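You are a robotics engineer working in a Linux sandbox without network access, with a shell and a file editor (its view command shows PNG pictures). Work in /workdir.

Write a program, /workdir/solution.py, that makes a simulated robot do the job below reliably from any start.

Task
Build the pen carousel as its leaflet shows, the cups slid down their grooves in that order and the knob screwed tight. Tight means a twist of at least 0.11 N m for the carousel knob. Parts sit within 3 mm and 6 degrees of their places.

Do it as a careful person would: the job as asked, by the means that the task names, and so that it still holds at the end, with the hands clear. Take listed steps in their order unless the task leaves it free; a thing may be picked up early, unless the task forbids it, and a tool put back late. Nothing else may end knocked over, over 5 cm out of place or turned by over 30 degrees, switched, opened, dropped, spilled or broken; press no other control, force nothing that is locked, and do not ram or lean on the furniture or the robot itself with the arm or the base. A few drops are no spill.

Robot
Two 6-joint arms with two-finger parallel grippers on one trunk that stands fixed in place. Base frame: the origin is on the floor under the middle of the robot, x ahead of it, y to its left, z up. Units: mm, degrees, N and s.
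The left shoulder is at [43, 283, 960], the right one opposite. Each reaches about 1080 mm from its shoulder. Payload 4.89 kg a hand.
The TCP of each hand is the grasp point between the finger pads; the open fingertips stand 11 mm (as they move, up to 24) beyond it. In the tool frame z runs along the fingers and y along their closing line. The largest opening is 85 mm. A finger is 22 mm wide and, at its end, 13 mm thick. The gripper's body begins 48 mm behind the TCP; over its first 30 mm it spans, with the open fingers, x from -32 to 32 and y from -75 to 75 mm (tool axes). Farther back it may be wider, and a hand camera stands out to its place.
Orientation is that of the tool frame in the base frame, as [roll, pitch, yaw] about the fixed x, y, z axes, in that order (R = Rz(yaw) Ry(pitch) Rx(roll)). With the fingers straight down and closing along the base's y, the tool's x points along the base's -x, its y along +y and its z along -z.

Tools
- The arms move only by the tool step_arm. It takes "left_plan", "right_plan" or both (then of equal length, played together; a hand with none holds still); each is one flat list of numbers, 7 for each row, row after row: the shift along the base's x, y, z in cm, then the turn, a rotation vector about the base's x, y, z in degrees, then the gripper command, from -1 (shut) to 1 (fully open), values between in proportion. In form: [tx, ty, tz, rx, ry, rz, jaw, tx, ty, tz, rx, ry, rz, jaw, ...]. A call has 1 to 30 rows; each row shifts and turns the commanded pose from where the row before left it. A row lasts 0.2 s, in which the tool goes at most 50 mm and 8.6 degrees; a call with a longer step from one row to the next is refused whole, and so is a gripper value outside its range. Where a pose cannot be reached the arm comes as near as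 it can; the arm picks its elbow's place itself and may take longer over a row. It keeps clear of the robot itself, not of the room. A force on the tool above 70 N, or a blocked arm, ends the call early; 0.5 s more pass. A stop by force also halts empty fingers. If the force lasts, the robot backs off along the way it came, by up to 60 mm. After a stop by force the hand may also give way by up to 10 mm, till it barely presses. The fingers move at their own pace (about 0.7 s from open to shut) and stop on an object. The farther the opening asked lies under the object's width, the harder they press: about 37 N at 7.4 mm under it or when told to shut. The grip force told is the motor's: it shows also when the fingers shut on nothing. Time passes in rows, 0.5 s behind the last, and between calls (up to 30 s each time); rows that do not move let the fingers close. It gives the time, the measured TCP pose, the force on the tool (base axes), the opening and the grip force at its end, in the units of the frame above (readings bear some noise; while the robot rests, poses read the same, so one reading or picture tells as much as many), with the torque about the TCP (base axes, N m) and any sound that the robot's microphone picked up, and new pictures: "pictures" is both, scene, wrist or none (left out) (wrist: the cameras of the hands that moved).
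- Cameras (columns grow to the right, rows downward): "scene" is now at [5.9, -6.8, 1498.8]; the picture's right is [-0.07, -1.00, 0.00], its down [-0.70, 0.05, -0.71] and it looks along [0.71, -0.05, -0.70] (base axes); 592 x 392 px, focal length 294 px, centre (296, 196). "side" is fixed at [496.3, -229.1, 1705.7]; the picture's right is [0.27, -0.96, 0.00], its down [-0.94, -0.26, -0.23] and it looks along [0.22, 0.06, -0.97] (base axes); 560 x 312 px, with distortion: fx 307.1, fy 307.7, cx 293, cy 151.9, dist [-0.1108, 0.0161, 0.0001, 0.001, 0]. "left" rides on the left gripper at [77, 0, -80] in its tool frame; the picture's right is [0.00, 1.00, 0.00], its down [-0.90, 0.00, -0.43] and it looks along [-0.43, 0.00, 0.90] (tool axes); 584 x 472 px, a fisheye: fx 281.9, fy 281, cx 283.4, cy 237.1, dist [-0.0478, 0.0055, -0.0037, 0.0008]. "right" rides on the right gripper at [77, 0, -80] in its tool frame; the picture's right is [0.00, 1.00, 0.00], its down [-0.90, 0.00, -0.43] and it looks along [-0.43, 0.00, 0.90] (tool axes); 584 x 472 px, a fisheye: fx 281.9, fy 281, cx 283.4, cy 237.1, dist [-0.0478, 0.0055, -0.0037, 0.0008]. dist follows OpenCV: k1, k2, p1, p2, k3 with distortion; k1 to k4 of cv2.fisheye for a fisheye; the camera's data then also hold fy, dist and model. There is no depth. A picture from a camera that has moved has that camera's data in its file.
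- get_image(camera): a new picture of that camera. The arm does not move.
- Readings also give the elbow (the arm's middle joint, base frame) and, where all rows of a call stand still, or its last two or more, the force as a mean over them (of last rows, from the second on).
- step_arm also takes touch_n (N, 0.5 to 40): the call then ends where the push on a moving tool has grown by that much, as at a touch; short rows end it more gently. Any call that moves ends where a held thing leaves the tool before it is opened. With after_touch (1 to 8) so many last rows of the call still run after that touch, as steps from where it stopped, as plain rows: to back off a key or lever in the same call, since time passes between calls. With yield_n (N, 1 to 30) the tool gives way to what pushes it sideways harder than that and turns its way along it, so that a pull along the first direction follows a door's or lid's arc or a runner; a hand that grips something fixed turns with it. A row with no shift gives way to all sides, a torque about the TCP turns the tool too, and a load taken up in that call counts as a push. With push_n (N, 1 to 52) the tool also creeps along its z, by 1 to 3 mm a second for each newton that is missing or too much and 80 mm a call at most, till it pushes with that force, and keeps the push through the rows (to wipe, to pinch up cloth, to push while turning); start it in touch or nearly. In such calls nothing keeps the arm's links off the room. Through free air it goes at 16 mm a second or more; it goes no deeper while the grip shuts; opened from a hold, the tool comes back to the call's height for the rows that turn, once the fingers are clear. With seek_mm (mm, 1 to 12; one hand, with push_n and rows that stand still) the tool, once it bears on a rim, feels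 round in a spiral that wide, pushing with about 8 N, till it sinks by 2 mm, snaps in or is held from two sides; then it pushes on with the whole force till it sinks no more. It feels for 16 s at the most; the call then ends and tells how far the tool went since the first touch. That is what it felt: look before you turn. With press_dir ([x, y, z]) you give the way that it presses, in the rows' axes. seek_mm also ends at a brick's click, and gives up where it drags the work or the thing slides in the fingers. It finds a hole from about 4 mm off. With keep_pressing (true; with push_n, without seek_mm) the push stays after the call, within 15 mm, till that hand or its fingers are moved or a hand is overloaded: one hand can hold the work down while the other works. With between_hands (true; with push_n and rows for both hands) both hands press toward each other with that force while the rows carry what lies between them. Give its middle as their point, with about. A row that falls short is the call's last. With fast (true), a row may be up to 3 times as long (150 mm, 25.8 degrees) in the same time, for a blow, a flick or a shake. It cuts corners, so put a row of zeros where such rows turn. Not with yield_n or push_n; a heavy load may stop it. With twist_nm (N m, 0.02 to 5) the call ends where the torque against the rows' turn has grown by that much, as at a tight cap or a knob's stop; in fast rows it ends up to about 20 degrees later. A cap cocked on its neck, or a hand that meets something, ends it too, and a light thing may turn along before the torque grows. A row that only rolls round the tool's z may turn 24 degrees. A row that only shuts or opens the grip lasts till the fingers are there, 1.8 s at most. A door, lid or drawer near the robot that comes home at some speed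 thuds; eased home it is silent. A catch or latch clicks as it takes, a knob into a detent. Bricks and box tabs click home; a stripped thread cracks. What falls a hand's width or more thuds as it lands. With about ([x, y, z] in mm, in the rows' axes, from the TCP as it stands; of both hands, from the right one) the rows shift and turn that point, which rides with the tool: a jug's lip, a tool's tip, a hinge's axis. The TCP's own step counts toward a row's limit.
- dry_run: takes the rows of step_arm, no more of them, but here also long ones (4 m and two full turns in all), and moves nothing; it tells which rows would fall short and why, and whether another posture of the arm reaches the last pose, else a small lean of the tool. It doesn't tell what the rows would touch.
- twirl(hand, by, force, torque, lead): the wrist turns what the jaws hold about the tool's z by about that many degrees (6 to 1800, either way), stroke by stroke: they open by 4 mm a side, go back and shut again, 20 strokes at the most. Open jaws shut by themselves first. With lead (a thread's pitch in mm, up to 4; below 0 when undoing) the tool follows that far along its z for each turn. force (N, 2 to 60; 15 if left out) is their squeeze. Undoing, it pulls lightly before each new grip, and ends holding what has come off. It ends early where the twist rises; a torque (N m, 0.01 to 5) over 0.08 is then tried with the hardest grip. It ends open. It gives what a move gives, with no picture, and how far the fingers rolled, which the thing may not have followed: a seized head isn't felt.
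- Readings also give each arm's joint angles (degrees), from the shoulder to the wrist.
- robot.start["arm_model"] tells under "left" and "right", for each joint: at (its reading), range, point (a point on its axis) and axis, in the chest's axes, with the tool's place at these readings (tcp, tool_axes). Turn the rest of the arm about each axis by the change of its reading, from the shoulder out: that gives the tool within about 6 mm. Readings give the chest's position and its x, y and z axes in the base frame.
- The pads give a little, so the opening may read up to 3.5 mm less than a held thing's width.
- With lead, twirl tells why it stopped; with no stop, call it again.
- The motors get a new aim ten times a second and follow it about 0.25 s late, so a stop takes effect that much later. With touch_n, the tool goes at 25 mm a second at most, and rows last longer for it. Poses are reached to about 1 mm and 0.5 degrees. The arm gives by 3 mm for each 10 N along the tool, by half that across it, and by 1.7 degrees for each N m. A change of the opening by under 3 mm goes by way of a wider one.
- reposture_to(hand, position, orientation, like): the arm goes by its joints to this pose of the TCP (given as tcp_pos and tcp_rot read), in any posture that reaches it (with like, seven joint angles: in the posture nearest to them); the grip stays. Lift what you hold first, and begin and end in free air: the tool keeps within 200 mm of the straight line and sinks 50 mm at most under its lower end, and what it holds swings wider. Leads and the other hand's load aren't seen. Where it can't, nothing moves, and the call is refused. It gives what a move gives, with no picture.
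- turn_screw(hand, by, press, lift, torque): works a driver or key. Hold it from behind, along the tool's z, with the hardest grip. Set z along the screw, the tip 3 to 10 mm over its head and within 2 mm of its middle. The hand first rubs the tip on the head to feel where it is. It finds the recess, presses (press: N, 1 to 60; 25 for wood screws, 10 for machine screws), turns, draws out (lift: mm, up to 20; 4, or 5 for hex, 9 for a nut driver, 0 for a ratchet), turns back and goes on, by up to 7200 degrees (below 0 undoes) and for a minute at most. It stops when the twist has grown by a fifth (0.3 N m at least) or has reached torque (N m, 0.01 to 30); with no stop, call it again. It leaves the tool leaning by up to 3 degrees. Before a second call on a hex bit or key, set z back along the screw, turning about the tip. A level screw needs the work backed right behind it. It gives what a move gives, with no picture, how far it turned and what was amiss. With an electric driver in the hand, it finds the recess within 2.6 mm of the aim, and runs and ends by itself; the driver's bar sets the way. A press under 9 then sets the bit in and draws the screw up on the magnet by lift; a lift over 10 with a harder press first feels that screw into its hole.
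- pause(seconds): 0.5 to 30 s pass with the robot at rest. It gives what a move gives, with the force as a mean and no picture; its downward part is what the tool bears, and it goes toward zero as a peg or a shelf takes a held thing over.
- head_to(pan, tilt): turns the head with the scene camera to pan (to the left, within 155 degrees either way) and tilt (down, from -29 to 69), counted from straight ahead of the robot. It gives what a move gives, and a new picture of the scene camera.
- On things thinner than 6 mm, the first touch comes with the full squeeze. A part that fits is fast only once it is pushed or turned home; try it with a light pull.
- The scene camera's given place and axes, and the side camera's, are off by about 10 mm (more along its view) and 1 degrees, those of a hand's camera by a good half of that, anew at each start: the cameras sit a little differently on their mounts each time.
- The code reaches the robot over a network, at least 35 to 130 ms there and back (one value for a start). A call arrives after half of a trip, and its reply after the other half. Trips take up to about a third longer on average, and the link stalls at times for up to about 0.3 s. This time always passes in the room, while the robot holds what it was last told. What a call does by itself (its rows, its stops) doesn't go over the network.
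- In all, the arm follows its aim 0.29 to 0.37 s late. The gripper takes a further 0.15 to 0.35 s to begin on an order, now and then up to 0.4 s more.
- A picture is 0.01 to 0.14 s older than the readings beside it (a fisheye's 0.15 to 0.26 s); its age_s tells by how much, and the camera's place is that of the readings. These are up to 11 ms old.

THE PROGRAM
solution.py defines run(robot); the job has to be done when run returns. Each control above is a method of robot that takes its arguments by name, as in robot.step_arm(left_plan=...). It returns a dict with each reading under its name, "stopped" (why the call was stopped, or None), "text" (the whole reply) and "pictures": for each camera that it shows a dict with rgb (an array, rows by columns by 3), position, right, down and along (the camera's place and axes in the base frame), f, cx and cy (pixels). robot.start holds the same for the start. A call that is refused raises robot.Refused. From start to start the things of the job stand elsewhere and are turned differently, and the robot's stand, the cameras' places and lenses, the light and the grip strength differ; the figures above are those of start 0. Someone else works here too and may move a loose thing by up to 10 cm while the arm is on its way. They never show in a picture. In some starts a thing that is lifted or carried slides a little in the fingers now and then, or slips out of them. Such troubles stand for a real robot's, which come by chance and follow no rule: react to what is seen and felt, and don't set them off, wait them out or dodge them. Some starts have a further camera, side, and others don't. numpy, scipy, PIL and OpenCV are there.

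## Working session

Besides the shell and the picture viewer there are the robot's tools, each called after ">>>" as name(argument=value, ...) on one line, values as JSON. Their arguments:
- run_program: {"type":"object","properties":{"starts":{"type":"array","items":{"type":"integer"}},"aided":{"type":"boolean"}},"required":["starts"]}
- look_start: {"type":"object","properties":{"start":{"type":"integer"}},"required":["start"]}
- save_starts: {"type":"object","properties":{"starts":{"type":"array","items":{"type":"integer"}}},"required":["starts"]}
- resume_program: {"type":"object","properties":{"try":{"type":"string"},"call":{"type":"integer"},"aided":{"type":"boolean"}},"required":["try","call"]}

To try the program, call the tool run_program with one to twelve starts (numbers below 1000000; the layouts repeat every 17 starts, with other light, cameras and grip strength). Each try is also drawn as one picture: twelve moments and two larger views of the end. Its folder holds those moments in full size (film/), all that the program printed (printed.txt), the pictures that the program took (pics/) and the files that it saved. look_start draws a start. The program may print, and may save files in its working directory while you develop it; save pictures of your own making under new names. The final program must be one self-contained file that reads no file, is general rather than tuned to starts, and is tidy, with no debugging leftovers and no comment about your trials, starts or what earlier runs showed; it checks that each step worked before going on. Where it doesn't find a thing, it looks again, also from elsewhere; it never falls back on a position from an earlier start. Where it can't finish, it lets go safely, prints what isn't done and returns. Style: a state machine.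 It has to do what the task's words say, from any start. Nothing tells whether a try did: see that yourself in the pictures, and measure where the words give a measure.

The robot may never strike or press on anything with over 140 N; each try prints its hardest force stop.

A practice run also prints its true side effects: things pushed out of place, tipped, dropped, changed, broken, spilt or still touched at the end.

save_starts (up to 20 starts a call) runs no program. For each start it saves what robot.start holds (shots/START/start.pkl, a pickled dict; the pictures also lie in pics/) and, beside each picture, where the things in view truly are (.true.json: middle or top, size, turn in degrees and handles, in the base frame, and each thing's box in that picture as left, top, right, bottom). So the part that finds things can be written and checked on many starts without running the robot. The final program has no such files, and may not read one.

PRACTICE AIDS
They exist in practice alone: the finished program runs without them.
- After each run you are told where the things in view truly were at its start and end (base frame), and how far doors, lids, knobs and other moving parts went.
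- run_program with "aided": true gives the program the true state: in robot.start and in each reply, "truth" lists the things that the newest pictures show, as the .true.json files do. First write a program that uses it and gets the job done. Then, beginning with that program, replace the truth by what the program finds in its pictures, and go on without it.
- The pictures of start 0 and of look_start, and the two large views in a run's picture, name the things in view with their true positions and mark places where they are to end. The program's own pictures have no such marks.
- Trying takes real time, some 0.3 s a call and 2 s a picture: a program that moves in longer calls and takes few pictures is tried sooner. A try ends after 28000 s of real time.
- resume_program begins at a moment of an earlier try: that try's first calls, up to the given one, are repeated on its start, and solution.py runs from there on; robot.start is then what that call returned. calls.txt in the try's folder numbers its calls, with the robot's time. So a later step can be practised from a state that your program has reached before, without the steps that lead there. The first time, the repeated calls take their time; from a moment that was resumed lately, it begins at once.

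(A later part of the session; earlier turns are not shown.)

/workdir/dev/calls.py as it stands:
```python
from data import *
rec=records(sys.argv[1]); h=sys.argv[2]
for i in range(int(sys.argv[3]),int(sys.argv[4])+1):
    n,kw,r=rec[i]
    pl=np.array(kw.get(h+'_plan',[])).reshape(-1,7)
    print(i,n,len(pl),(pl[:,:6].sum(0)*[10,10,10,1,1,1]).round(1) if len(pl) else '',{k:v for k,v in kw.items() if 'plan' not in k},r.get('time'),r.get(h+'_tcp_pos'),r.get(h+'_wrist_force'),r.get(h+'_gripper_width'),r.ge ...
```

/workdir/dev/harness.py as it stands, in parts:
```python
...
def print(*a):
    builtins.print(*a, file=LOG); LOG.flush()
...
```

```bash
cd /workdir && awk '/^\[1[3-6][0-9] /{p=1} /^\[17[0-9] /{p=0} p' runs/021_start13/trace.txt | cut -c1-220 | head -70; cat dev/data.py dev/shot.py dev/ed.py
```

```text
[132 t=250] take right red cup
   # 133 step_arm 5  [852.6, -257.0, 829.1] F [0.4, 0.2, 0.6] M [-0.01, 0.01, -0.03] 
[137 t=259] carry right red cup
   load True [0.81 0.86] at [-0.27 -0.45 99.87] step [-0.31 -0.39 -0.18 -0.32  0.3  -0.66] w 50.3 ERR [-0.3  0.  -1. ] yaw -0.7 tilt 0.6/0
   track foot True [0.7  0.59] [790.15 -99.78 729.52] ERR [ 0.2 -0.8 -0.8] yaw -0.2 tilt 0.0/0 
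[142 t=268] mate right red cup
   DROP red cup from [ 803. -165.  881.]
   # 144 ['heard: thud']
mate: forced drop
[145 t=274] recover right red cup
[147 t=277] seek right ['red cup']
   seated red cup True [0.5 0. ] [ 0.1   0.15  0.34  0.4   0.61 -0.36]
The red cup is in its place.
[149 t=278] examine right []
   track yellow cup True [0.83 0.83] [ 733.5  -388.14  729.36] ERR [-0.5  0.1 -0.6] yaw -0.4 tilt 0.0/0 [ 0.6 -1.3 -0.9 -0.3 -1.6 -1.8 -2.2 -2.7]
[153 t=289] examine right []
   track yellow cup True [0.87 0.89] [ 733.95 -388.42  729.81] ERR [-0.  -0.2 -0.2] yaw 0.6 tilt 0.0/0 [ 1.7 -1.3 -0.9 -0.9 -1.8 -2.7 -2.7 -3.3]
   plan right yellow cup mounts=True cost 31 lean 0->0 roll 119->165 from [ 734. -388.  730.] to [739. -99. 759.] cpu 0.1
[156 t=296] approach right yellow cup
   track yellow cup True [0.81 0.82] [ 733.85 -389.26  730.01] ERR [-0.2 -1.   0. ] yaw 0.3 tilt 0.1/0 [ 2.2 -1.3 -0.9 -0.9 -2.2 -3.3 -3.  -4.1]
[160 t=301] take right yellow cup
   # 161 step_arm 5  [736.9, -390.6, 817.6] F [0.6, 0.6, 0.0] M [-0.01, 0.02, 0.0] 
[166 t=311] carry right yellow cup
   load True [0.84 0.78] at [ 0.07  0.06 88.06] step [-0.65 -0.38 -0.47  0.04  0.22  0.06] w 50.1 ERR [ 0.2  0.3 -0.3] yaw -0.5 tilt 0.3/0
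   track foot True [0.48 0.38] [789.84 -97.9  729.75] ERR [-0.1  1.2 -0.5] yaw -0.4 tilt 0.1/0 
import sys, pickle, numpy as np, cv2
from PIL import Image
np.set_printoptions(precision=2, suppress=True, linewidth=200)
def library(*names):
    import glob
    src=''.join(open(f).read() for f in sorted(glob.glob('/workdir/src/*.py')) if not names or f.split('/')[-1][0] in names)
    open('/workdir/dev/lib_.py','w').write(src)
def records(d):
    out=[]
    with open(f'/workdir/runs/{d}/log.pkl','rb') as f:
        while True:
            try: n,kw,r=pickle.load(f)
            except EOFError: break
            for p in (r.get('pictures') or {}).values(): p['rgb']=cv2.imdecode(np.frombuffer(p['rgb'],np.uint8),1)
            out.append((n,kw,r))
    return out
def tile(ims,cols):
    h=max(i.shape[0] for i in ims); w=max(i.shape[1] for i in ims)
    out=np.zeros((h*((len(ims)+cols-1)//cols),w*cols,3),np.uint8)
    for k,i in enumerate(ims):
        if i.ndim==2: i=np.dstack([i]*3)
        out[(k//cols)*h:(k//cols)*h+i.shape[0],(k%cols)*w:(k%cols)*w+i.shape[1]]=i
    return out
def save(ims,cols,name='a'): Image.fromarray(tile(ims,cols)).save(f'/workdir/dev/{name}.png')
"""shot.py RUN i j ...: pictures of those calls"""
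from data import *
rec=records(sys.argv[1]); ims=[]
for i in map(int,sys.argv[2:]):
    while not rec[i][2].get('pictures'): i-=1
    ims.append(list(rec[i][2]['pictures'].values())[0]['rgb'][::-1,::-1])
save(ims,min(len(ims),2))
def sub(f, a, b, n=1):
    f='/workdir/src/'+f if '/' not in f else f
    s=open(f).read(); assert a in s, (f,a); open(f,'w').write(s.replace(a,b,n))
def between(f, a, b, new):
    f='/workdir/src/'+f if '/' not in f else f
    s=open(f).read(); i=s.index(a); j=s.index(b,i+1) if b else len(s); open(f,'w').write(s[:i]+new+s[j:])
```

```bash
cd /workdir && cat dev/mock.py dev/mocks.sh dev/replan.py; grep -h "seated" runs/02[01]*/trace.txt | cut -c1-110 | sort -k4,4 | awk '{print}' | grep True | sed 's/.*seated //' | sort -t'[' -k3 | head -100
```

```text
"""mock.py NAME LAYOUT SEED [slip] [move]: runs solution.py against a crude kinematic mock (logic tests only)."""
import sys, os, json, glob, pickle, time
os.environ['OMP_NUM_THREADS']='1'
name,layout,seed=sys.argv[1],int(sys.argv[2]),int(sys.argv[3]); SLIP=float(sys.argv[4]) if len(sys.argv)>4 else 0; MOVE=float(sys.argv[5]) if len(sys.argv)>5 else 0
D=f'/workdir/runs/{name}_start{layout+17*seed}'; os.makedirs(D,exist_ok=True); os.chdir(D)
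exec(compile(open('/workdir/solution.py').read(),'solution.py','exec'))
cv2.setNumThreads(1)
rng=np.random.default_rng(layout+17*seed); Z=730.
def fd(r,a,b,n=48): return Solid(np.vstack([r*circle_points(n)+a*UP,r*circle_points(n)+b*UP]))
def rcup(h):
    c=[Q@([19.8,19.8,0]+5*spin(a)[:,0])+z*UP for Q in QUARTERS for a in (0,30,60,90) for z in (1.4,h)]
    return [Solid(c),Solid([(x,s*y,z) for x,y in((-24.8,4),(-30.9,7.85)) for s in(1,-1) for z in(0,55)])]
LOOKS={'foot':([fd(70,2,13.2),fd(4.85,13,138,16),fd(4,138,151,16)],(75,77,80)),'ring':([fd(20.8,0,8.7)],(215,175,80)),
 'turntable':([fd(83.6,0,4.5,64),box([-25.8,25.8],[-25.8,25.8],[0,59.6]),fd(10.7,59,112,24)],(225,225,220)),'knob':([fd(15.9,6.4,25.2,32),fd(10,0,7,24)],(28,28,30)),
 **{c+' cup':(rcup(CUP_HEIGHTS[c]),k) for c,k in dict(red=(200,55,45),yellow=(215,170,35),teal=(30,140,130),blue=(45,70,150)).items()}}
def texture(n,q,nl):
    r=np.hypot(q[:,0],q[:,1]); top=nl[:,2]>.9; f=np.ones(len(q)); m=np.abs(q[:,:2])
    if n=='foot': f[r<5.5]=.6; f[top&(q[:,2]>100)]=1.4
    if n=='ring': f[r<5.7]=.2
    if n=='knob': f[top&(r<14.2)]=1.8
    if n=='turntable': f[(r<5.2)]=.3; f[(m.min(1)<5.6)&(m.max(1)>19.8)&(m.max(1)<26)&(q[:,2]>5)]=.55; f[top&(q[:,2]<5)]*=.85; f[top&(q[:,2]>100)]*=1.1
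    if 'cup' in n:
        i=top&(m.max(1)<21.9); f[i]=(.35+.2*(m[:,0]>m[:,1])+.2*np.sin(q[:,0]*.7)*np.sin(q[:,1]*.7))[i]; f[(q[:,0]<-24.5)&(q[:,0]>-30.8)&(m[:,1]<9)&(q[:,2]<56)]=.55
    return f
class Mock:
    class Refused(Exception): pass
    def __init__(s):
        s.start=pickle.load(open(f'/workdir/shots/{layout}/start.pkl','rb')); s.t=0; s.notes=[]
        T={t['name']:t for f in glob.glob(f'/workdir/shots/{layout}/pics/*.true.json') for t in json.load(open(f))['things']}
        s.P={p.name:p for p in kit()}; s.B={}
        for n,p in s.P.items():
            t=T[TRUE_NAMES[n]]; R=spin(t['yaw']); s.B[n]=Body(p.plain+tongue_shape(p.colour) if p.is_cup else p.plain,Pose(np.r_[t['centre'][:2],Z]+R@[3*p.is_cup,0,0],R))
        s.other={n:Body(Shape([box(*[[-d/2,d/2] for d in t['size']])]),Pose(t['centre'],spin(t['yaw']))) for n,t in T.items() if n not in TRUE_NAMES.values() and 'leaflet' not in n}
        s.A={h:Arm(None,h,s.start) for h in('left','right')}; s.tool={h:a.tool for h,a in s.A.items()}; s.w={h:85. for h in s.A}; s.jaw=dict(s.w)
        s.mount={h:a.mount.pose.nudged(rng.normal(size=6)*[3,3,4,.4,.4,.4]) for h,a in s.A.items()}; s.held=None; s.on=[]; s.tight=False; s.moves=MOVE; s.rays={}
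    def note(s,*a): print('MOCK',*a)
    def reply(s,stopped=None,**k):
        r=dict(stopped=stopped,text='',time=s.t,pictures={},**k)
        for h,t in s.tool.items():
            r.update({h+'_tcp_pos':(t.p+rng.normal(size=3)*.2).round(1).tolist(),h+'_tcp_rot':Rotation.from_matrix(t.R).as_euler('xyz',degrees=True).round(1).tolist(),h+'_gripper_width':s.w[h],h+'_wrist_force':[0,0,0],h+'_moment':[0,0,0],h+'_grip_force':0})
        return r
    def pause(s,seconds): s.t+=seconds; return s.reply()
    def group(s,n): return ['foot']+s.on if n=='foot' else [n]
    def place(s,n,pose):
        d=pose@s.B[n].pose.inverse()
        for k in s.group(n): p=d@s.B[k].pose; s.B[k].pose=Pose(p.p,Rotation.from_matrix(p.R).as_matrix())
    def mate(s,n):
        b=s.B[n].pose; f=s.B['foot'].pose
        if n=='foot' or b.tilt>4: return None
        if 'cup' not in n:
            if np.hypot(*(b.p-f.p)[:2])<1.6: return Pose([*f.p[:2],f.p[2]+(147.5 if n=='knob' else s.P[n].seat.p[2])],b.upright)
        elif 'turntable' in s.on:
            for Q in QUARTERS:
                g=s.B['turntable'].pose@Pose(Q@[51,0,4.5],Q); e=g.local(b.p)
                if (-.4 if e[2]>48 else -1.5)<e[0]<3.2 and abs(e[1])<1.8 and abs(b.step_from(g)[5])<4: return g
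    def blocked(s,h):
        n=s.held[1] if s.held and s.held[0]==h else None; hand=Body(gripper_shape(round(s.w[h]),trim=.5),s.tool[h]); mine=s.group(n) if n else []
        if hand.skin[:,2].min()<Z-.3: return 'hand-table'
        for k,b in {**s.B,**s.other}.items():
            if k not in mine and hand.gap(b)<-1: return 'hand-'+k
        if n:
            b=s.B[n]; g=s.mate(n)
            if b.skin[:,2].min()<Z-.2: return 'rest'
            if g and b.pose.p[2]<g.p[2]-.1: return 'rest'
            for k,o in {**s.B,**s.other}.items():
                if k not in mine and not (g and k in ['foot']+s.on) and b.gap(o)<-.1: return ('rest' if k in('foot','turntable') and b.pose.tilt<5 else n+'-'+k)
    def free(s,n,pose,gap):
        b=s.B[n].at(pose); mine=s.group(n); cs=[s.B[k].at(pose@s.B[n].pose.inverse()@s.B[k].pose) for k in mine]
        return all(c.gap(o)>gap for c in cs for k,o in {**s.B,**s.other}.items() if k not in mine)
    def drop(s):
        n=s.held[1]; s.held=None; b=s.B[n]; g=s.mate(n); height=b.skin[:,2].min()-Z
        if g and (b.pose.p[2]<Z+s.P[n].entry or 'cup' not in n): b.pose=b.pose if n in s.on else g; s.on+=[n]*(n not in s.on); return
        for k in range(300):
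            R=b.pose.upright if b.pose.tilt<25 else b.pose.R
            if height<15 and b.pose.tilt>25:
                R=turn(np.degrees(np.cross(R[:,np.abs(R[2]).argmax()]*np.sign(R[2,np.abs(R[2]).argmax()]),UP)))@R
            if height>15 and n not in('foot','turntable','ring'):
                R=spin(rng.uniform(0,360))@turn([0,rng.choice([0,90,90,180]),0])@QUARTERS[rng.integers(4) if 'cup' in n else 0]
            p=resting(s.P[n].plain,b.pose.world(s.P[n].plain.middle)+rng.normal(size=3)*(k*.5+height*.2*(n!='foot')),R,Z)
            if s.free(n,p,0) and 570<p.p[0]<960 and -500<p.p[1]<240: break
        s.place(n,p)
        if height>3: s.note(n,'fell',round(height),'to',p.p.round(),'tilt',round(p.tilt))
    def grip(s,h,w):
        if w==s.jaw[h]: return
        s.jaw[h]=w; t=s.tool[h]
        if s.held and s.held[0]==h:
            if w>s.w[h]: s.drop(); s.w[h]=w
            return
        pad=grid(np.linspace(-10,10,11),np.arange(-s.w[h]/2,s.w[h]/2,.25),fingertip(w+20)-np.arange(3.5,36,1.5)) if w<s.w[h] else None
        for n,b in list(s.B.items())[::-1] if pad is not None else []:
            if np.linalg.norm(b.middle-t.p)>b.shape.radius+50: continue
            y=pad[Shape(LOOKS[n][0]).distance(b.pose.local(t.world(pad)))<0,1]
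            if len(y) and np.ptp(y)>w:
                if n in s.on and n!='knob': s.on.remove(n)
                s.place(n,b.pose.shifted(-t.R[:,1]*(y.max()+y.min())/2)); s.w[h]=np.ptp(y); s.held=(h,n,t.inverse()@b.pose); return
        s.w[h]=w
    def step_arm(s,left_plan=None,right_plan=None,touch_n=None,**k):
        h='left' if left_plan else 'right'; rows=np.reshape(left_plan or right_plan,(-1,7)); s.t+=1
        if len(rows)>30 or np.linalg.norm(rows[:,:3],axis=1).max()>5 or np.linalg.norm(rows[:,3:6],axis=1).max()>8.6 or np.abs(rows[:,6]).max()>1: s.note('REFUSED'); raise s.Refused('bad rows')
        for row in rows:
            s.grip(h,(row[6]+1)*42.5); d=np.r_[row[:3]*10,row[3:6]]; m=int(np.linalg.norm(d[:3])/(.5 if touch_n else 8))+1; s.t+=.2
            for _ in range(m):
                old=s.tool[h]; s.tool[h]=old.nudged(d/m); mine=s.held and s.held[0]==h
                if mine: s.place(s.held[1],s.tool[h]@s.held[2])
                why=s.blocked(h) if d.any() else None
                if why and not (d[2]>0 and not d[:2].round(1).any()):
                    s.tool[h]=old
                    if mine: s.place(s.held[1],old@s.held[2])
                    if why!='rest' or not touch_n: s.note('touch' if touch_n else 'COLLISION',why,old.p.round())
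                    return s.reply('the force on the tool changed by as much as was asked' if touch_n else 'force')
            sp,roll=s.A[h].posture(s.tool[h])[:2]
            if sp<0 or abs(roll)>178: s.note('UNREACHABLE',round(sp),round(roll))
            if mine and np.linalg.norm(d[:3])>10:
                if rng.random()<SLIP/15: s.drop(); s.w[h]=0; return s.reply('the held thing left the tool')
                if rng.random()<SLIP/8 and s.held[1] not in('ring','foot'): s.held=(h,s.held[1],s.held[2].nudged(rng.normal(size=6)*[1.5*(s.held[1]!='turntable'),0,1.5,0,1.5,0])); s.note('slide')
            if not touch_n and rng.random()<s.moves:
                near=[n for n,b in s.B.items() if n not in s.on and not(s.held and s.held[1]==n) and d[2]<-10 and np.hypot(*(b.pose.p-s.tool[h].p)[:2])<60 and s.tool[h].p[2]>b.skin[:,2].max()+80]
                for n in near[:1]:
                    for _ in range(100):
                        p=s.B[n].pose.nudged(np.r_[spin(rng.uniform(0,360))[:,0]*rng.uniform(50,95),0,0,rng.uniform(-30,30)])
                        if s.free(n,p,12) and 590<p.p[0]<940 and -460<p.p[1]<210: s.place(n,p); s.note('moved',n,p.p.round()); s.moves*=.5; break
        return s.reply()
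    def twirl(s,hand,by,lead,**k):
        s.t+=50
        if s.held: s.drop()
        b=s.B['knob']; s.w[hand]=s.jaw[hand]=47
        if 'knob' not in s.on: return s.reply()
        dz=min(by/360*lead,b.pose.p[2]-Z-138); b.pose=b.pose.shifted(-dz*UP); s.tool[hand]=s.tool[hand].shifted(-dz*UP); s.tight=b.pose.p[2]<Z+138.01
        return s.reply('the twist at the wrist rose to the torque asked for' if s.tight else None)
    def get_image(s,camera):
        L=s.start['pictures'][camera]; H,W=L['rgb'].shape[:2]; cam=s.tool[camera]@s.mount[camera]
        if camera not in s.rays:
            u=(grid(np.arange(H*2)/2-.25,np.arange(W*2)/2-.25)-[L['cy'],L['cx']])/[L['fy'],L['f']]; d=np.hypot(*u.T)+1e-9; a=np.linspace(0,1.6,500)
            th=np.interp(d,a*np.polyval([*L['dist'][::-1],1],a*a),a); s.rays[camera]=np.c_[u[:,1]/d*np.sin(th),u[:,0]/d*np.sin(th),np.cos(th)].astype(np.float32)
        rays=s.rays[camera]@cam.R.T.astype(np.float32); im=np.full((len(rays),3),125,np.float32); zb=np.where(rays[:,2]<0,(Z-cam.p[2])/np.minimum(rays[:,2],-1e-6),1e9)+.3; truth=[]
        V=View(L,s.tool[camera],Mount(s.mount[camera]),85,Z); index=np.arange(H*W*4).reshape(H*2,W*2)
        things=[(n,b.pose,*LOOKS[n]) for n,b in s.B.items()]+[('',s.tool[camera],gripper_shape(round(s.w[camera])).solids[4:],(45,45,45))]
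        for n,pose,solids,colour in things:
            for so in solids:
                px=V.pixels(pose.world(so.skin)); lo=np.clip(px.min(0)*2-8,0,None).astype(int); hi=np.clip(px.max(0)*2+8,0,None).astype(int); I=index[lo[1]:hi[1],lo[0]:hi[0]].ravel()
                if not len(I): continue
                o=pose.local(cam.p); d=rays[I]@pose.R.astype(np.float32); den=d@so.planes[:,:3].T.astype(np.float32); t=-(so.planes[:,:3]@o+so.planes[:,3]).astype(np.float32)/np.where(den==0,1e-9,den)
                tin=np.where(den<0,t,-1e9); k=tin.argmax(1); tin=tin.max(1); hit=(tin<np.where(den>=0,t,1e9).min(1))&(tin>0)&(tin<zb[I])
                nl=so.planes[k[hit],:3]; f=(.72+.3*(nl@pose.R.T)@unit([.45,.25,1]))*texture(n,o+d[hit]*tin[hit,None],nl); zb[I[hit]]=tin[hit]; im[I[hit]]=f[:,None]*colour
            if n: truth.append(dict(name=TRUE_NAMES[n],centre=pose.world([-3*('cup' in n),0,s.P[n].plain.middle[2]]).round(1),yaw=direction(pose.R[:,0]),tilt=round(pose.tilt)))
        im=cv2.GaussianBlur(cv2.resize(im.reshape(H*2,W*2,3),(W,H),interpolation=cv2.INTER_AREA),(0,0),.5)+rng.normal(size=(H,W,3))*1.2
        return dict(text='',stopped=None,truth=truth,pictures={camera:dict(L,rgb=im.clip(0,255).astype(np.uint8))})
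m=Mock(); Recorder.dump=(lambda s,n,kw,r:(s.truth.update({t['name']:dict(t,n=s.n) for t in r.get('truth') or []}),setattr(s,'t',r.get('time',s.t)))) if not os.environ.get('KEEP') else Recorder.dump
if os.environ.get('FAST'):
    Mock.get_image=lambda s,camera:dict(text='',stopped=None,pictures={camera:s.start['pictures'][camera]})
    def tp(s,part):
        if part is s.base and s.built:
            if len(s.built)==1: return Pose(m.B['foot'].pose.p,part.body.pose.R)
            b=m.B[s.built[2].name].pose if len(s.built)>2 else m.B['turntable'].pose
            return Pose(m.B['foot'].pose.p,b.R if len(s.built)>2 else min((b.R@Q for Q in QUARTERS),key=lambda R:np.abs(R-part.body.pose.R).sum()))
        return m.B[part.name].pose
    def vote(s,part,views):
        if part.is_cup: part.votes=np.r_[2,np.zeros(7)]; part.body=Body(part.plain+tongue_shape(part.colour),part.body.pose)
    def locate(s,part,views,*a,**k): s.put(part,tp(s,part),views); return True
    def track(s,part,views,*a,**k):
        p=tp(s,part); part.lost=np.linalg.norm(p.p-part.body.pose.p)>12
        if not part.lost: part.body=part.body.at(p)
        return not part.lost
    def measure(s,view): s.load=s.load.at(m.tool[s.name].inverse()@tp(REC['job'].table,REC['job'].table.held)); return True
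    Table.vote,Table.locate,Table.track,Table.review,Arm.measure_load=vote,locate,track,lambda *a:None,measure
    Table.calibrate=lambda s,v,mo:[s.locate(p,v) for p in s.parts]
    Table.seated=lambda s,part,v:m.B[part.name].pose if part.name in m.on else None
if os.environ.get('STOP'):
    import code; Job.recover=lambda s:(exec(open(os.environ['STOP']).read(),globals(),) ,sys.exit())
if os.environ.get('AT'):
    _ch=Job.choose
    def choose(s):
        if len(s.table.built)==int(os.environ['AT']) and not s.wanted():
            globals()['job']=s; exec(open(os.environ['SCRIPT']).read(),globals()); sys.exit()
        return _ch(s)
    Job.choose=choose
run(m)
order=[round(wrap(direction(m.B[c+' cup'].pose.R[:,0])-direction(m.B['red cup'].pose.R[:,0]))%360) for c in CUP_HEIGHTS]
print('RESULT','ok' if len(m.on)==7 and m.tight and np.allclose(order,[0,90,180,270],atol=3) else ('FAILED',m.on,m.tight,order))
#!/bin/bash
# mocks.sh NAME SEED SLIP MOVE layouts...
n=$1; seed=$2; slip=$3; move=$4; shift 4; rm -rf /workdir/runs/${n}_start*
printf "%s\n" "$@" | xargs -P 2 -I{} python3 /workdir/dev/mock.py $n {} $seed $slip $move > /dev/null
"""replan.py RUN_DIR N [script]: replays next_plan on a dumped state"""
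import sys, glob, pickle, time
exec(''.join(open(f).read() for f in sorted(glob.glob('/workdir/src/*.py'))))
np.set_printoptions(precision=1, suppress=True, linewidth=200)
class U(pickle.Unpickler):
    def find_class(s, m, n): return globals()[n] if n in globals() and not m.startswith(('numpy','builtins','copyreg')) else super().find_class(m, n)
def load(d, n): return U(open(f'/workdir/runs/{d}/plan_{n}.pkl', 'rb')).load()
def show(p):
    if not p: return print(None)
    a = p.part.body.pose @ p.grip; b = p.goal @ p.grip
    print(p.arm.name, p.part.name, p.mounts, 'cost %.0f lean %.0f->%.0f' % (p.cost, lean(a), lean(b)), p.part.body.pose.p, 'tilt %.0f' % p.part.body.pose.tilt, '->', p.goal.p, 'tilt %.0f' % p.goal.tilt, 'dir %.0f' % direction(p.goal.R[:, 2]))
if __name__ == '__main__':
    table, arms = load(*sys.argv[1:3])
    if len(sys.argv) > 3: exec(open(sys.argv[3]).read())
    else:
        t = time.time(); part, plan = next_plan(table, arms); print(part.name, end=' '); show(plan); print('%.1f s' % (time.time() - t))
turntable True [0.74 0.69] [ 0.02  0.01  0.22  0.07 -0.07  0.04]
turntable True [0.68 0.88] [ 0.02  0.03  0.19  0.04 -0.05 -0.01]
turntable True [0.7  0.75] [ 0.02  0.07  0.3  -0.01 -0.09 -0.2 ]
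ring True [0.78 0.76] [ 0.02  0.26 -0.8  -0.12 -0.07 -0.01]
ring True [0.79 0.83] [ 0.02  0.3   0.03 -0.16  0.06 -0.01]
turntable True [0.66 0.59] [ 0.03  0.01  0.46  0.08 -0.02 -0.01]
teal cup True [0.82 0.69] [ 0.03  0.26 -0.28 -0.05  0.17 -0.19]
blue cup True [0.77 0.77] [ 0.04  0.12  0.19 -0.37 -0.01  0.13]
ring True [0.75 0.93] [ 0.04 -0.33  0.07  0.1  -0.36 -0.01]
blue cup True [0.79 0.73] [ 0.06  0.02 -0.09 -0.02 -0.16  0.25]
teal cup True [0.87 0.75] [ 0.07 -0.21  0.45 -0.12 -0.29 -0.48]
blue cup True [0.75 0.82] [ 0.08  0.09  0.01 -0.17  0.26 -0.18]
blue cup True [0.86 0.77] [ 0.09  0.02  0.18  0.02 -0.13  0.17]
teal cup True [0.82 0.77] [ 0.1   0.05 -1.24 -0.16 -0.51  0.01]
red cup True [0.5 0. ] [ 0.1   0.15  0.34  0.4   0.61 -0.36]
blue cup True [0.8  0.71] [ 0.1  -0.01 -0.08 -0.25 -0.35 -0.04]
yellow cup True [0.86 0.66] [ 0.11 -0.04  0.28  0.01 -0.    0.45]
teal cup True [0.84 0.67] [ 0.12 -0.02 -0.13 -0.21 -0.09  0.43]
yellow cup True [0.86 0.74] [ 0.13 -0.49  0.33 -0.24 -0.23  0.16]
ring True [0.75 0.95] [ 0.16  0.   -0.53  0.04 -0.38 -0.  ]
ring True [0.74 0.94] [ 0.16  0.29 -0.08 -0.1   0.07  0.  ]
ring True [0.75 0.94] [ 0.18  0.   -0.44  0.29 -0.11 -0.01]
ring True [0.7  0.89] [ 0.18 -0.17 -0.36  0.3   0.07 -0.  ]
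red cup True [0.87 0.71] [ 0.2   0.12  0.32  0.02 -0.17  0.91]
yellow cup True [0.84 0.76] [ 0.21  0.79 -0.63  0.35 -0.1   0.38]
red cup True [0.85 0.73] [ 0.21 -0.86 -0.06 -0.45  0.06 -0.19]
ring True [0.72 0.94] [ 0.25  0.18  0.12 -0.16 -0.25  0.01]
blue cup True [0.82 0.84] [ 0.29  0.49 -1.42  0.04  0.71  0.27]
red cup True [0.87 0.71] [ 0.36  0.27 -0.09 -0.02 -0.06  0.51]
yellow cup True [0.83 0.73] [ 0.37 -0.28 -0.42 -0.25  0.05  0.62]
yellow cup True [0.83 0.73] [ 0.45  0.35  0.03  0.2  -0.37 -0.2 ]
ring True [0.77 0.68] [ 0.45 -0.22 -0.6   0.12 -0.03  0.  ]
yellow cup True [0.86 0.74] [ 0.47  0.15 -0.69 -0.41 -0.05  0.13]
red cup True [0.87 0.7 ] [ 0.51  0.44  0.35  0.27 -0.29  0.44]
yellow cup True [0.86 0.72] [ 0.55  0.32 -0.3  -0.22 -0.22  1.04]
yellow cup True [0.84 0.73] [ 0.56  0.06 -0.16 -0.11 -0.36  0.47]
teal cup True [0.85 0.68] [ 0.78 -0.03  0.1  -0.05 -0.5  -0.34]
blue cup True [0.85 0.8 ] [ 1.12  0.05 -1.47 -0.27 -0.54 -0.61]
red cup True [0.85 0.72] [ 1.18 -0.15 -0.7  -0.24 -0.74 -0.59]
blue cup True [0.78 0.71] [-0.   -0.1  -0.06  0.03 -0.06 -0.26]
turntable True [0.77 0.71] [-0.01  0.01  0.18 -0.04  0.04  0.02]
yellow cup True [0.8  0.75] [-0.01  0.67  0.14  0.31  0.11  0.41]
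turntable True [0.75 0.74] [-0.02  0.01  0.15 -0.04  0.05 -0.01]
turntable True [0.77 0.65] [-0.02  0.01  0.18 -0.06  0.06 -0.03]
ring True [0.8  0.84] [-0.02 -0.02 -0.08 -0.03 -0.03 -0.  ]
turntable True [0.77 0.63] [-0.03  0.01  0.15 -0.    0.02 -0.  ]
turntable True [0.74 0.63] [-0.03  0.01  0.29 -0.04  0.06  0.04]
turntable True [0.77 0.64] [-0.03  0.02  0.32  0.04  0.12 -0.01]
teal cup True [0.81 0.69] [-0.03  0.25 -0.19 -0.27  0.31  0.19]
turntable True [0.78 0.67] [-0.04  0.01  0.27  0.01  0.05  0.02]
turntable True [0.79 0.73] [-0.04  0.01  0.27  0.01  0.06 -0.01]
turntable True [0.69 0.76] [-0.04  0.03  0.28  0.04  0.06 -0.04]
teal cup True [0.8  0.73] [-0.04  0.4  -1.41 -0.41  0.06 -0.15]
turntable True [0.81 0.6 ] [-0.05 -0.01  0.28 -0.03  0.03  0.05]
yellow cup True [0.88 0.88] [-0.05 -0.33  0.41 -0.31 -0.05 -0.46]
turntable True [0.8  0.56] [-0.08  0.03  0.18 -0.06  0.03  0.08]
teal cup True [0.84 0.67] [-0.08 -0.35 -1.17 -0.93  0.19  0.99]
blue cup True [0.8  0.75] [-0.09  0.17 -0.02 -0.16  0.05  0.25]
teal cup True [0.86 0.61] [-0.09 -0.05 -0.04  0.04  0.08  0.33]
ring True [0.71 0.93] [-0.15  0.02  0.17 -0.39  0.18 -0.  ]
teal cup True [0.8  0.73] [-0.16 -0.17 -0.43 -0.02 -0.36 -0.77]
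ring True [0.74 0.94] [-0.17  0.01 -0.4   0.32  0.03 -0.  ]
blue cup True [0.8  0.77] [-0.17  0.19  0.15  0.11 -0.06  0.15]
ring True [0.81 0.59] [-0.17  0.24 -0.17  0.02 -0.36 -0.01]
teal cup True [0.81 0.76] [-0.2   0.64 -0.88 -0.27 -0.24  1.41]
blue cup True [0.8  0.73] [-0.21  0.17 -0.14  0.46  0.46  0.72]
blue cup True [0.82 0.8 ] [-0.26  0.23 -0.62  0.28 -0.41  0.08]
yellow cup True [0.8  0.77] [-0.28  0.47  0.14  0.11  0.26 -0.04]
red cup True [0.85 0.76] [-0.28 -1.13 -0.01 -0.59  0.15  0.02]
blue cup True [0.81 0.71] [-0.29  0.02  0.04  0.4   0.26 -0.19]
ring True [0.77 0.94] [-0.34  0.17 -0.39  0.01 -0.51 -0.03]
teal cup True [0.76 0.73] [-0.36 -0.47 -0.13 -0.15  0.4  -0.39]
teal cup True [0.81 0.76] [-0.37 -0.35 -0.18  0.06  0.27  0.17]
ring True [0.7  0.94] [-0.38 -0.17 -0.73  0.11 -0.39  0.01]
ring True [0.76 0.9 ] [-0.45 -0.02  0.13  0.08 -0.54  0.02]
red cup True [0.84 0.71] [-0.65 -0.46  0.39 -0.32  0.34  0.65]
yellow cup True [0.84 0.76] [-0.67  0.49 -0.12  0.2   0.41  0.51]
red cup True [0.83 0.73] [-0.72 -0.68  0.36 -0.04  0.61  0.27]
red cup True [0.85 0.72] [-0.73 -0.09  0.63  0.08  0.47  0.15]
red cup True [0.84 0.74] [-0.8  -0.41  0.2  -0.23  0.52  0.63]
red cup True [0.83 0.74] [-0.9   0.1  -0.29  0.27  0.57  1.02]
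red cup True [0.85 0.72] [-0.93 -0.14  0.02 -0.06  0.57  0.56]
yellow cup True [0.85 0.77] [-1.14 -0.12  0.23 -0.07  0.46  0.86]
```

```bash
cd /workdir && python3 - <<'E'
import glob,re,numpy as np
for d in sorted(glob.glob('runs/01[6-9]_*')+glob.glob('runs/02*_*')):
    try: L=open(d+'/trace.txt').read().split('\n')
    except: continue
    st=''
    for l in L:
        if l.startswith('['): st=l
        if l.startswith('   load'):
            v=[np.array(x.split(),float) for x in re.findall(r'\[([-\d. e]+)\]',l)]
            if 'False' in l or np.abs(v[2]).max()>3.5: print(d[5:],st[:45],'|',l[3:150])
        if 'left the tool' in l: print(d[5:],st[:45],'| SLIP')
E
```

```text
017_start0 [110 t=201] carry right red cup | SLIP
017_start0 [235 t=412] carry right teal cup | load True [0.8  0.63] at [-0.45  0.11 74.01] step [ 0.17  0.63 -3.89 -0.09 -0.51 -0.53] w 49.9 ERR [ 0.   0.1 -0.4] yaw -0.9 tilt 0.6/0
017_start1 [79 t=154] carry left turntable | SLIP
017_start1 [90 t=174] carry left turntable | SLIP
017_start1 [101 t=194] carry left turntable | SLIP
020_start10 [56 t=111] mate right ring | SLIP
020_start10 [223 t=371] carry right blue cup | load True [0.78 0.72] at [-1.04 -0.47 68.75] step [-1.14 -0.96 -4.92 -0.51  1.51 -0.3 ] w 50.0 ERR [-0.1 -0.2 -0.1] yaw -0.5 tilt 2.0/1
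020_start12 [80 t=152] carry left turntable | load True [0.78 0.46] at [ 0.76  0.38 97.95] step [ 0.31  0.44  0.37  0.01 -0.14  4.4 ] w 21.9 ERR [0.5 0.1 0.3] yaw -0.2 tilt 0.2/0
020_start12 [111 t=210] carry right red cup | SLIP
020_start8 [55 t=106] carry right ring | SLIP
020_start8 [98 t=181] carry right turntable | load True [0.72 0.68] at [-35.61   0.01  91.25] step [ 0.04  0.67  0.55  0.08 -0.19 -3.53] w 21.7 ERR [-0.4 -0.   0.8] yaw -0.3 tilt 0.4/0
020_start8 [132 t=246] carry right foot | SLIP
020_start8 [147 t=268] set_down right foot | load True [0.74 0.49] at [  0.38   0.45 168.82] step [-0.79  0.51 -4.    0.32  0.44  5.12] w 7.3 ERR [-0.3 -0.2 -0.1] yaw -0.1 tilt 0.5/0
020_start8 [316 t=528] carry right knob | load True [0.55 0.92] at [ 1.51 -0.01 27.3 ] step [ 0.3  -1.6   0.65 -3.75 -2.4   0.17] w 31.5 ERR [-0.4 -0.9 -0.2] yaw 0.0 tilt 4.8/0
021_start0 [102 t=185] carry left turntable | load False [0.27 0.61] at [ 0.78  0.54 99.06] step [-1.64  3.24 -6.3  -0.56 -0.69  0.35] w 21.7 ERR [ 2.3 -3.1 32.8] yaw -0.2 tilt 0.3/0
021_start0 [107 t=192] mate left turntable | load False [-0.    0.12] at [ 0.78  0.54 99.06] step [ 0.46 -0.21  1.57 -1.08 -1.05 -0.31] w 21.3 ERR [  8.2 -36.3  21.2] yaw 6.1 tilt 0.2/39
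021_start11 [273 t=452] carry right teal cup | load False [0.37 0.62] at [ 0.58  0.52 75.12] step [ 1.02  0.53  1.43  0.86 -1.16 -0.84] w 49.9 ERR [-0.5 -0.3 17.3] yaw -0.1 tilt 0.4/1
021_start11 [278 t=463] mate right teal cup | load False [0.39 0.51] at [ 0.58  0.52 75.12] step [ 0.6  -0.32 -1.83  0.   -0.81 -0.07] w 49.9 ERR [-1.   0.3 17.2] yaw -0.2 tilt 0.5/1
021_start13 [75 t=144] mate right ring | load True [0.65 0.93] at [-8.27  0.18 27.95] step [ 0.8  -0.41 -1.53 -3.04 -4.82 -0.2 ] w 40.3 ERR [ 0.7 -0.6 -3.5] yaw 0.0 tilt 5.7/180
021_start13 [1661 t=3299] set_down right foot | load False [0.1 0.4] at [  0.02  -0.61 165.33] step [ 1.11 -1.66 -0.56 -0.72 -0.29 -0.29] w 7.3 ERR [-15.8   6.8  -2.1] yaw -8.5 tilt 0.3/16
021_start2 [285 t=477] set_down right blue cup | load True [0.47 0.76] at [ 0.81 -0.03 68.84] step [-0.71  0.18 -4.59 -0.18  0.81 -0.47] w 50.0 ERR [-0.2  0.5  3.3] yaw -0.4 tilt 1.0/0
021_start4 [183 t=324] set_down right yellow cup | load True [0.82 0.83] at [-51.97   0.26  68.93] step [-1.42  4.02 -0.8   2.58  1.18 -0.05] w 50.1 ERR [-0.7  2.2 -0. ] yaw -0.0 tilt 2.4/0
021_start7 [396 t=653] carry right teal cup | load True [0.77 0.58] at [-2.8  -0.9  75.63] step [ 0.28  6.07 -0.21  3.82 -0.74  0.32] w 49.9 ERR [-0.1  0.7 -0.4] yaw 0.1 tilt 4.1/4
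021_start9 [159 t=282] set_down left red cup | load True [0.81 0.88] at [ 20.74  -0.87 105.05] step [ 0.16  0.44 -5.59  0.52  0.05  0.6 ] w 50.0 ERR [-0.1 -0.7 -1.7] yaw -1.2 tilt 0.7/1
```

```bash
cd /workdir && python3 - <<'E'
import glob,re,numpy as np,collections
S=collections.defaultdict(list)
for d in sorted(glob.glob('runs/01[7-9]_*')+glob.glob('runs/020_*')):
    try: L=open(d+'/trace.txt').read().split('\n')
    except: continue
    nb=0
    for l in L:
        if 'is in its place' in l: nb+=1
        m=re.match(r'   track (.*) (True|False) \[([-\d. e]+)\]',l)
        if m: S[m[1]+(str(nb) if m[1]=='foot' else ''),m[2]].append(np.array(m[3].split(),float))
for k in sorted(S):
    a=np.array(S[k]); print(k,len(a),'edges',np.percentile(a[:,0],[0,5,50,100]).round(2),'colour',np.percentile(a[:,1],[0,5,50,100]).round(2))
E
```

```text
('blue cup', 'True') 19 edges [0.74 0.77 0.81 0.85] colour [0.67 0.71 0.76 0.93]
('foot0', 'True') 47 edges [0.56 0.6  0.72 0.83] colour [0.57 0.68 0.84 0.94]
('foot1', 'False') 2 edges [0.4  0.4  0.41 0.42] colour [0.   0.01 0.11 0.22]
('foot1', 'True') 44 edges [0.42 0.45 0.65 0.8 ] colour [0.   0.   0.78 0.92]
('foot2', 'False') 1 edges [0.39 0.39 0.39 0.39] colour [0.54 0.54 0.54 0.54]
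('foot2', 'True') 35 edges [0.62 0.66 0.73 0.79] colour [0.37 0.4  0.6  0.77]
('foot3', 'True') 23 edges [0.63 0.66 0.79 0.84] colour [0.4  0.51 0.72 0.84]
('foot4', 'True') 24 edges [0.77 0.79 0.82 0.86] colour [0.48 0.48 0.59 0.74]
('foot5', 'True') 25 edges [0.67 0.74 0.81 0.84] colour [0.45 0.48 0.59 0.65]
('foot6', 'True') 20 edges [0.78 0.78 0.8  0.84] colour [0.38 0.41 0.54 0.74]
('knob', 'False') 2 edges [0.12 0.12 0.12 0.13] colour [0.12 0.12 0.12 0.12]
('knob', 'True') 78 edges [0.55 0.59 0.68 0.79] colour [0.5  0.63 0.82 0.94]
('red cup', 'False') 3 edges [-0.18 -0.18 -0.17 -0.15] colour [0.03 0.03 0.04 0.08]
('red cup', 'True') 51 edges [0.76 0.78 0.83 0.89] colour [0.75 0.79 0.87 0.93]
('ring', 'False') 2 edges [-0.06 -0.05 -0.01  0.04] colour [0. 0. 0. 0.]
('ring', 'True') 13 edges [0.78 0.79 0.83 0.84] colour [0.3  0.41 0.84 0.95]
('teal cup', 'True') 24 edges [0.74 0.76 0.8  0.85] colour [0.58 0.59 0.72 0.85]
('turntable', 'False') 3 edges [-0.07 -0.06  0.01  0.02] colour [0.55 0.56 0.64 0.68]
('turntable', 'True') 26 edges [0.66 0.68 0.74 0.82] colour [0.52 0.57 0.74 0.93]
('yellow cup', 'True') 12 edges [0.8  0.81 0.82 0.89] colour [0.72 0.74 0.8  0.91]
```

```bash
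cd /workdir && grep -n -B8 -A14 "load False" runs/021_start0/trace.txt | cut -c1-170 | head -50; echo; grep -n -B8 -A3 "load False" runs/021_start11/trace.txt | cut -c1-170 | head -24; cd dev; python3 calls.py 021_start0 left 100 107 | cut -c1-220;  python3 calls.py 021_start11 right 272 277 | cut -c1-220
```

```text
40-   seated ring True [0.75 0.94] [ 0.18  0.   -0.44  0.29 -0.11 -0.01]
41-The ring is in its place.
42-   plan left turntable mounts=True cost 31 lean 0->0 roll 59->-33 from [804. 122. 730.] to [734. -96. 754.] cpu 1.7
43-[91 t=162] approach right turntable
44-   track turntable True [0.79 0.61] [804.18 122.75 730.33] ERR [0.1 0.8 0.3] yaw -0.6 tilt 0.1/0 
45-[98 t=178] take left turntable
46-   # 99 step_arm 5  [804.8, 122.8, 828.3] F [0.7, 0.0, 0.1] M [-0.01, -0.02, -0.01] 
47-[102 t=185] carry left turntable
48:   load False [0.27 0.61] at [ 0.78  0.54 99.06] step [-1.64  3.24 -6.3  -0.56 -0.69  0.35] w 21.7 ERR [ 2.3 -3.1 32.8] yaw -0.2 tilt 0.3/0
49-   track foot True [0.57 0.86] [734.19 -95.6  729.68] ERR [0.3 0.5 0.2] yaw 0.0 tilt 0.1/0 
50-[107 t=192] mate left turntable
51:   load False [-0.    0.12] at [ 0.78  0.54 99.06] step [ 0.46 -0.21  1.57 -1.08 -1.05 -0.31] w 21.3 ERR [  8.2 -36.3  21.2] yaw 6.1 tilt 0.2/39
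52-mate: the turntable does not sit in the fingers as it did
53-[111 t=197] recover left turntable
54-   plan left turntable mounts=False cost 0 lean 0->0 roll 59->-98 from [804. 123. 730.] to [756. 124. 730.] cpu 0.1
55-[111 t=197] carry left turntable
56-   DROP turntable from [756. 124. 901.]
57-   # 113 ['heard: thud']
58-carry: forced drop
59-[114 t=204] recover left turntable
60-[116 t=207] seek left ['turntable']
61-   seated turntable False [-0.    0.12] [-0.07 -0.02 -0.72  0.11  0.19  0.44]
62-   track turntable False [-0.06  0.41] [755.68 123.7  900.83] ERR [-20.2 -43.5 170.8] yaw 16.7 tilt 0.2/0 
63-   locate turntable True [775.38 167.56 729.54] tilt 0 ERR [-0.6  0.5 -0.5] yaw 0.3 tilt 0.1/0 
64-   plan left turntable mounts=True cost 27 lean 0->0 roll -43->42 from [775. 168. 730.] to [734. -96. 754.] cpu 1.2
65-[118 t=208] approach left turntable

148-[260 t=431] examine right []
149-   track teal cup True [0.84 0.72] [ 802.95 -312.07  729.13] ERR [-0.1  0.2 -0.9] yaw 0.3 tilt 0.1/0 [ 1.  -1.5 -0.7 -0.9 -1.8 -3.1 -2.7 -4. ]
150-   plan right teal cup mounts=True cost 24 lean 0->0 roll -129->55 from [ 803. -312.  729.] to [673. -19. 760.] cpu 0.1
151-[264 t=439] approach right teal cup
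152-   track teal cup True [0.79 0.73] [ 803.22 -312.04  730.18] ERR [0.2 0.3 0.2] yaw 0.5 tilt 0.0/0 [ 1.4 -1.5 -0.7 -0.9 -1.9 -3.7 -3.  -4.6]
153-[268 t=443] take right teal cup
154-   # 269 step_arm 5  [802.5, -312.2, 804.8] F [0.0, 0.3, 0.1] M [0.03, 0.0, 0.02] 
155-[273 t=452] carry right teal cup
156:   load False [0.37 0.62] at [ 0.58  0.52 75.12] step [ 1.02  0.53  1.43  0.86 -1.16 -0.84] w 49.9 ERR [-0.5 -0.3 17.3] yaw -0.1 tilt 0.4/1
157-   track foot True [0.8  0.69] [662.61 -69.77 731.22] ERR [ 0.3 -0.6  0.9] yaw 0.2 tilt 0.2/0 
158-[278 t=463] mate right teal cup
159:   load False [0.39 0.51] at [ 0.58  0.52 75.12] step [ 0.6  -0.32 -1.83  0.   -0.81 -0.07] w 49.9 ERR [-1.   0.3 17.2] yaw -0.2 tilt 0.5/1
160-mate: the teal cup does not sit in the fingers as it did
161-[284 t=470] recover right teal cup
162-   plan right teal cup mounts=False cost 0 lean 0->0 roll -129->80 from [ 803. -312.  730.] to [ 805. -305.  730.] cpu 0.3
100 step_arm 1 [-0.6  0.1  0.6 -0.  -0.2 -0.3] {} 181.7 [804.5, 122.8, 829.4] [1.1, 0.2, 0.0] 38.4 0.0 
101 step_arm 1 [0. 0. 0. 0. 0. 0.] {} 183.0 [804.5, 122.8, 829.4] [0.0, 0.7, 1.2] 21.7 36.9 
102 step_arm 5 [0. 0. 8. 0. 0. 0.] {} 184.7 [804.5, 122.0, 837.3] [0.1, -1.0, -1.8] 21.7 36.4 
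103 step_arm 1 [ 0.  0. 24.  0.  0.  0.] {} 186.0 [803.8, 122.5, 859.7] [0.1, 0.6, -1.5] 21.7 36.9 
104 step_arm 14 [  19.8  -84.8    0.    -0.    -0.1 -107.3] {} 189.5 [824.4, 37.4, 861.9] [0.1, -1.4, 1.1] 21.7 36.9 
105 step_arm 6 [  0.    0.  138.8  -0.   -0.    0. ] {} 191.4 [823.3, 38.6, 998.8] [1.2, -0.4, -2.3] 21.7 36.6 
106 pause 0  {'seconds': 0.5} 192.5 [823.3, 38.5, 998.9] [-0.1, -0.3, -1.8] 21.7 37.3 
107 get_image 0  {'camera': 'left'} None None None None None 
272 step_arm 1 [0. 0. 0. 0. 0. 0.] {} 450.1 [803.0, -312.1, 805.3] [0.3, -0.9, -0.2] 49.9 33.0 
273 step_arm 5 [0. 0. 8. 0. 0. 0.] {} 451.8 [802.5, -312.3, 813.0] [0.3, -0.3, -0.4] 49.9 32.3 
274 step_arm 1 [ 0.  0. 24.  0.  0.  0.] {} 454.4 [802.5, -312.3, 837.0] [0.3, -0.2, -0.7] 49.9 32.7 
275 step_arm 27 [  4.6 203.8   0.   -0.2   0.1 208.5] {} 460.5 [808.6, -109.7, 836.8] [-0.5, 1.1, -0.1] 49.9 32.7 
276 step_arm 3 [ 0.   0.  71.6 -0.   0.  -0. ] {} 461.8 [808.1, -110.0, 908.4] [-0.7, 1.0, -1.8] 49.9 33.0 
277 pause 0  {'seconds': 0.5} 462.9 [808.2, -110.0, 908.4] [-0.6, -0.4, -0.6] 49.9 32.8 
```

```bash
cd /workdir && grep -H "track foot" runs/01[7-9]_*/trace.txt runs/02*/trace.txt | awk -F'[][]' '{split($2,a," "); if (a[1]<0.56 || a[2]<0.3) print}' | grep -v 021_start13 | cut -c6-150 | head -30; grep -n "no way\|plan " runs/021_start2/trace.txt | cut -c1-150 | head -20; grep -n "locate red" runs/021_start2/trace.txt | head -5
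```

```text
017_start0/trace.txt:   track foot True [0.46 0.  ] [733.95 -95.92 730.2 ] ERR [-0.   0.1  0.7] yaw 0.0 tilt 0.0/0 
017_start1/trace.txt:   track foot True [0.55 0.85] [753.34 -25.87 729.86] ERR [0.4 1.2 0.4] yaw 0.0 tilt 0.0/0 
017_start1/trace.txt:   track foot True [0.54 0.02] [746.39 -23.33 729.93] ERR [-6.5  3.7  0.4] yaw 0.0 tilt 0.1/0 
017_start1/trace.txt:   track foot True [0.51 0.  ] [749.91 -20.35 729.76] ERR [-3.2  6.7  0.3] yaw 0.0 tilt 0.1/0 
017_start1/trace.txt:   track foot True [0.45 0.08] [746.6  -30.29 729.83] ERR [-6.4 -3.3  0.3] yaw 0.0 tilt 0.0/0 
017_start1/trace.txt:   track foot True [0.51 0.78] [753.09 -26.14 729.96] ERR [0.1 1.  0.5] yaw 0.0 tilt 0.1/0 
017_start1/trace.txt:   track foot True [0.51 0.78] [753.07 -26.13 729.96] ERR [0.1 1.1 0.5] yaw 0.0 tilt 0.1/0 
017_start1/trace.txt:   track foot True [0.54 0.  ] [750.84 -20.13 729.94] ERR [-2.2  6.7  0.4] yaw 0.0 tilt 0.1/0 
017_start1/trace.txt:   track foot True [0.42 0.  ] [753.69 -26.08 729.84] ERR [0.7 0.9 0.3] yaw 0.0 tilt 0.0/0 
017_start2/trace.txt:   track foot False [0.4  0.22] [756.91 -62.22 729.57] ERR [-0.   1.   0.1] yaw 0.0 tilt 0.2/0 
017_start2/trace.txt:   track foot False [0.42 0.  ] [757.39 -62.87 729.58] ERR [0.4 0.4 0.1] yaw 0.0 tilt 0.2/0 
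017_start2/trace.txt:   track foot True [0.42 0.  ] [756.24 -62.35 729.59] ERR [-0.8  0.6  0.1] yaw 0.0 tilt 0.0/0 
020_start8/trace.txt:   track foot False [0.39 0.54] [ 837.63 -120.28  755.  ] ERR [-1.5  0.4 24.7] yaw -6.5 tilt 0.2/0 
11:   plan right ring mounts=True cost 19 lean 0->0 roll 54->102 from [ 768. -205.  729.] to [757. -63. 745.] cpu 0.5
24:   plan right ring mounts=True cost 19 lean 0->0 roll -111->102 from [ 776. -216.  729.] to [757. -63. 745.] cpu 0.7
37:   plan right ring mounts=True cost 19 lean 0->0 roll 84->102 from [775.  -3. 745.] to [757. -63. 745.] cpu 0.7
54:   plan left turntable mounts=True cost 30 lean 0->0 roll 89->-36 from [821. 136. 729.] to [757. -63. 754.] cpu 1.7
67:   plan left turntable mounts=True cost 27 lean 0->0 roll -119->-36 from [812. 135. 729.] to [757. -63. 754.] cpu 1.3
86:   plan right red cup mounts=False cost 24 lean 0->0 roll 77->-4 from [ 665. -271.  729.] to [ 720. -281.  729.] cpu 0.4
99:   plan right red cup mounts=True cost 11 lean 0->0 roll 86->66 from [ 721. -281.  730.] to [760. -11. 759.] cpu 0.0
123:   plan right blue cup mounts=False cost 16 lean 0->0 roll 12->-0 from [ 837. -301.  729.] to [ 723. -284.  729.] cpu 3.4
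136:   plan right blue cup mounts=False cost 11 lean 0->0 roll -0->-0 from [ 723. -283.  730.] to [ 723. -284.  729.] cpu 2.5
149:   plan right blue cup mounts=False cost 11 lean 0->0 roll -1->-0 from [ 723. -283.  730.] to [ 723. -284.  729.] cpu 2.2
162:   plan right blue cup mounts=False cost 11 lean 0->0 roll -1->-0 from [ 724. -285.  730.] to [ 723. -284.  729.] cpu 2.4
170:   plan right blue cup mounts=False cost 0 lean 0->0 roll -1->-0 from [ 723. -285.  730.] to [ 723. -284.  729.] cpu 0.3
179:   plan right blue cup mounts=False cost 11 lean 0->0 roll -0->-0 from [ 724. -283.  731.] to [ 723. -284.  729.] cpu 3.2
192:   plan right blue cup mounts=False cost 11 lean 0->0 roll -0->-0 from [ 725. -285.  730.] to [ 723. -284.  729.] cpu 3.2
205:   plan right blue cup mounts=False cost 11 lean 0->0 roll -0->-0 from [ 723. -284.  730.] to [ 723. -284.  729.] cpu 3.0
218:   plan right blue cup mounts=False cost 11 lean 0->0 roll -0->-0 from [ 723. -286.  730.] to [ 723. -284.  729.] cpu 2.1
231:   plan right blue cup mounts=False cost 11 lean 0->0 roll -1->-0 from [ 723. -284.  730.] to [ 723. -284.  729.] cpu 3.3
244:   plan right blue cup mounts=False cost 11 lean 0->0 roll -0->-0 from [ 723. -285.  730.] to [ 723. -284.  729.] cpu 2.9
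257:   plan right blue cup mounts=False cost 11 lean 0->0 roll -0->-0 from [ 723. -285.  730.] to [ 723. -284.  729.] cpu 4.0
270:   plan right blue cup mounts=False cost 11 lean 0->0 roll -0->-0 from [ 725. -285.  730.] to [ 723. -284.  729.] cpu 3.4
5:   locate red cup True [ 665.33 -270.58  729.86] tilt 0 ERR [-0.7 -0.  -0.1] yaw -0.4 tilt 0.2/0 [ 1.3 -1.6 -1.2 -0.4 -2.1 -2.1 -2.5 -3.4]
111:   locate red cup True [ 786.45 -211.75  760.19] tilt 91 ERR [ 0.5 -0.1 -1.4] yaw 56.1 tilt 90.7/90 [ 0.   0.  -0.5 -0.2 -0.2 -0.7 -0.5 -0.2]
```

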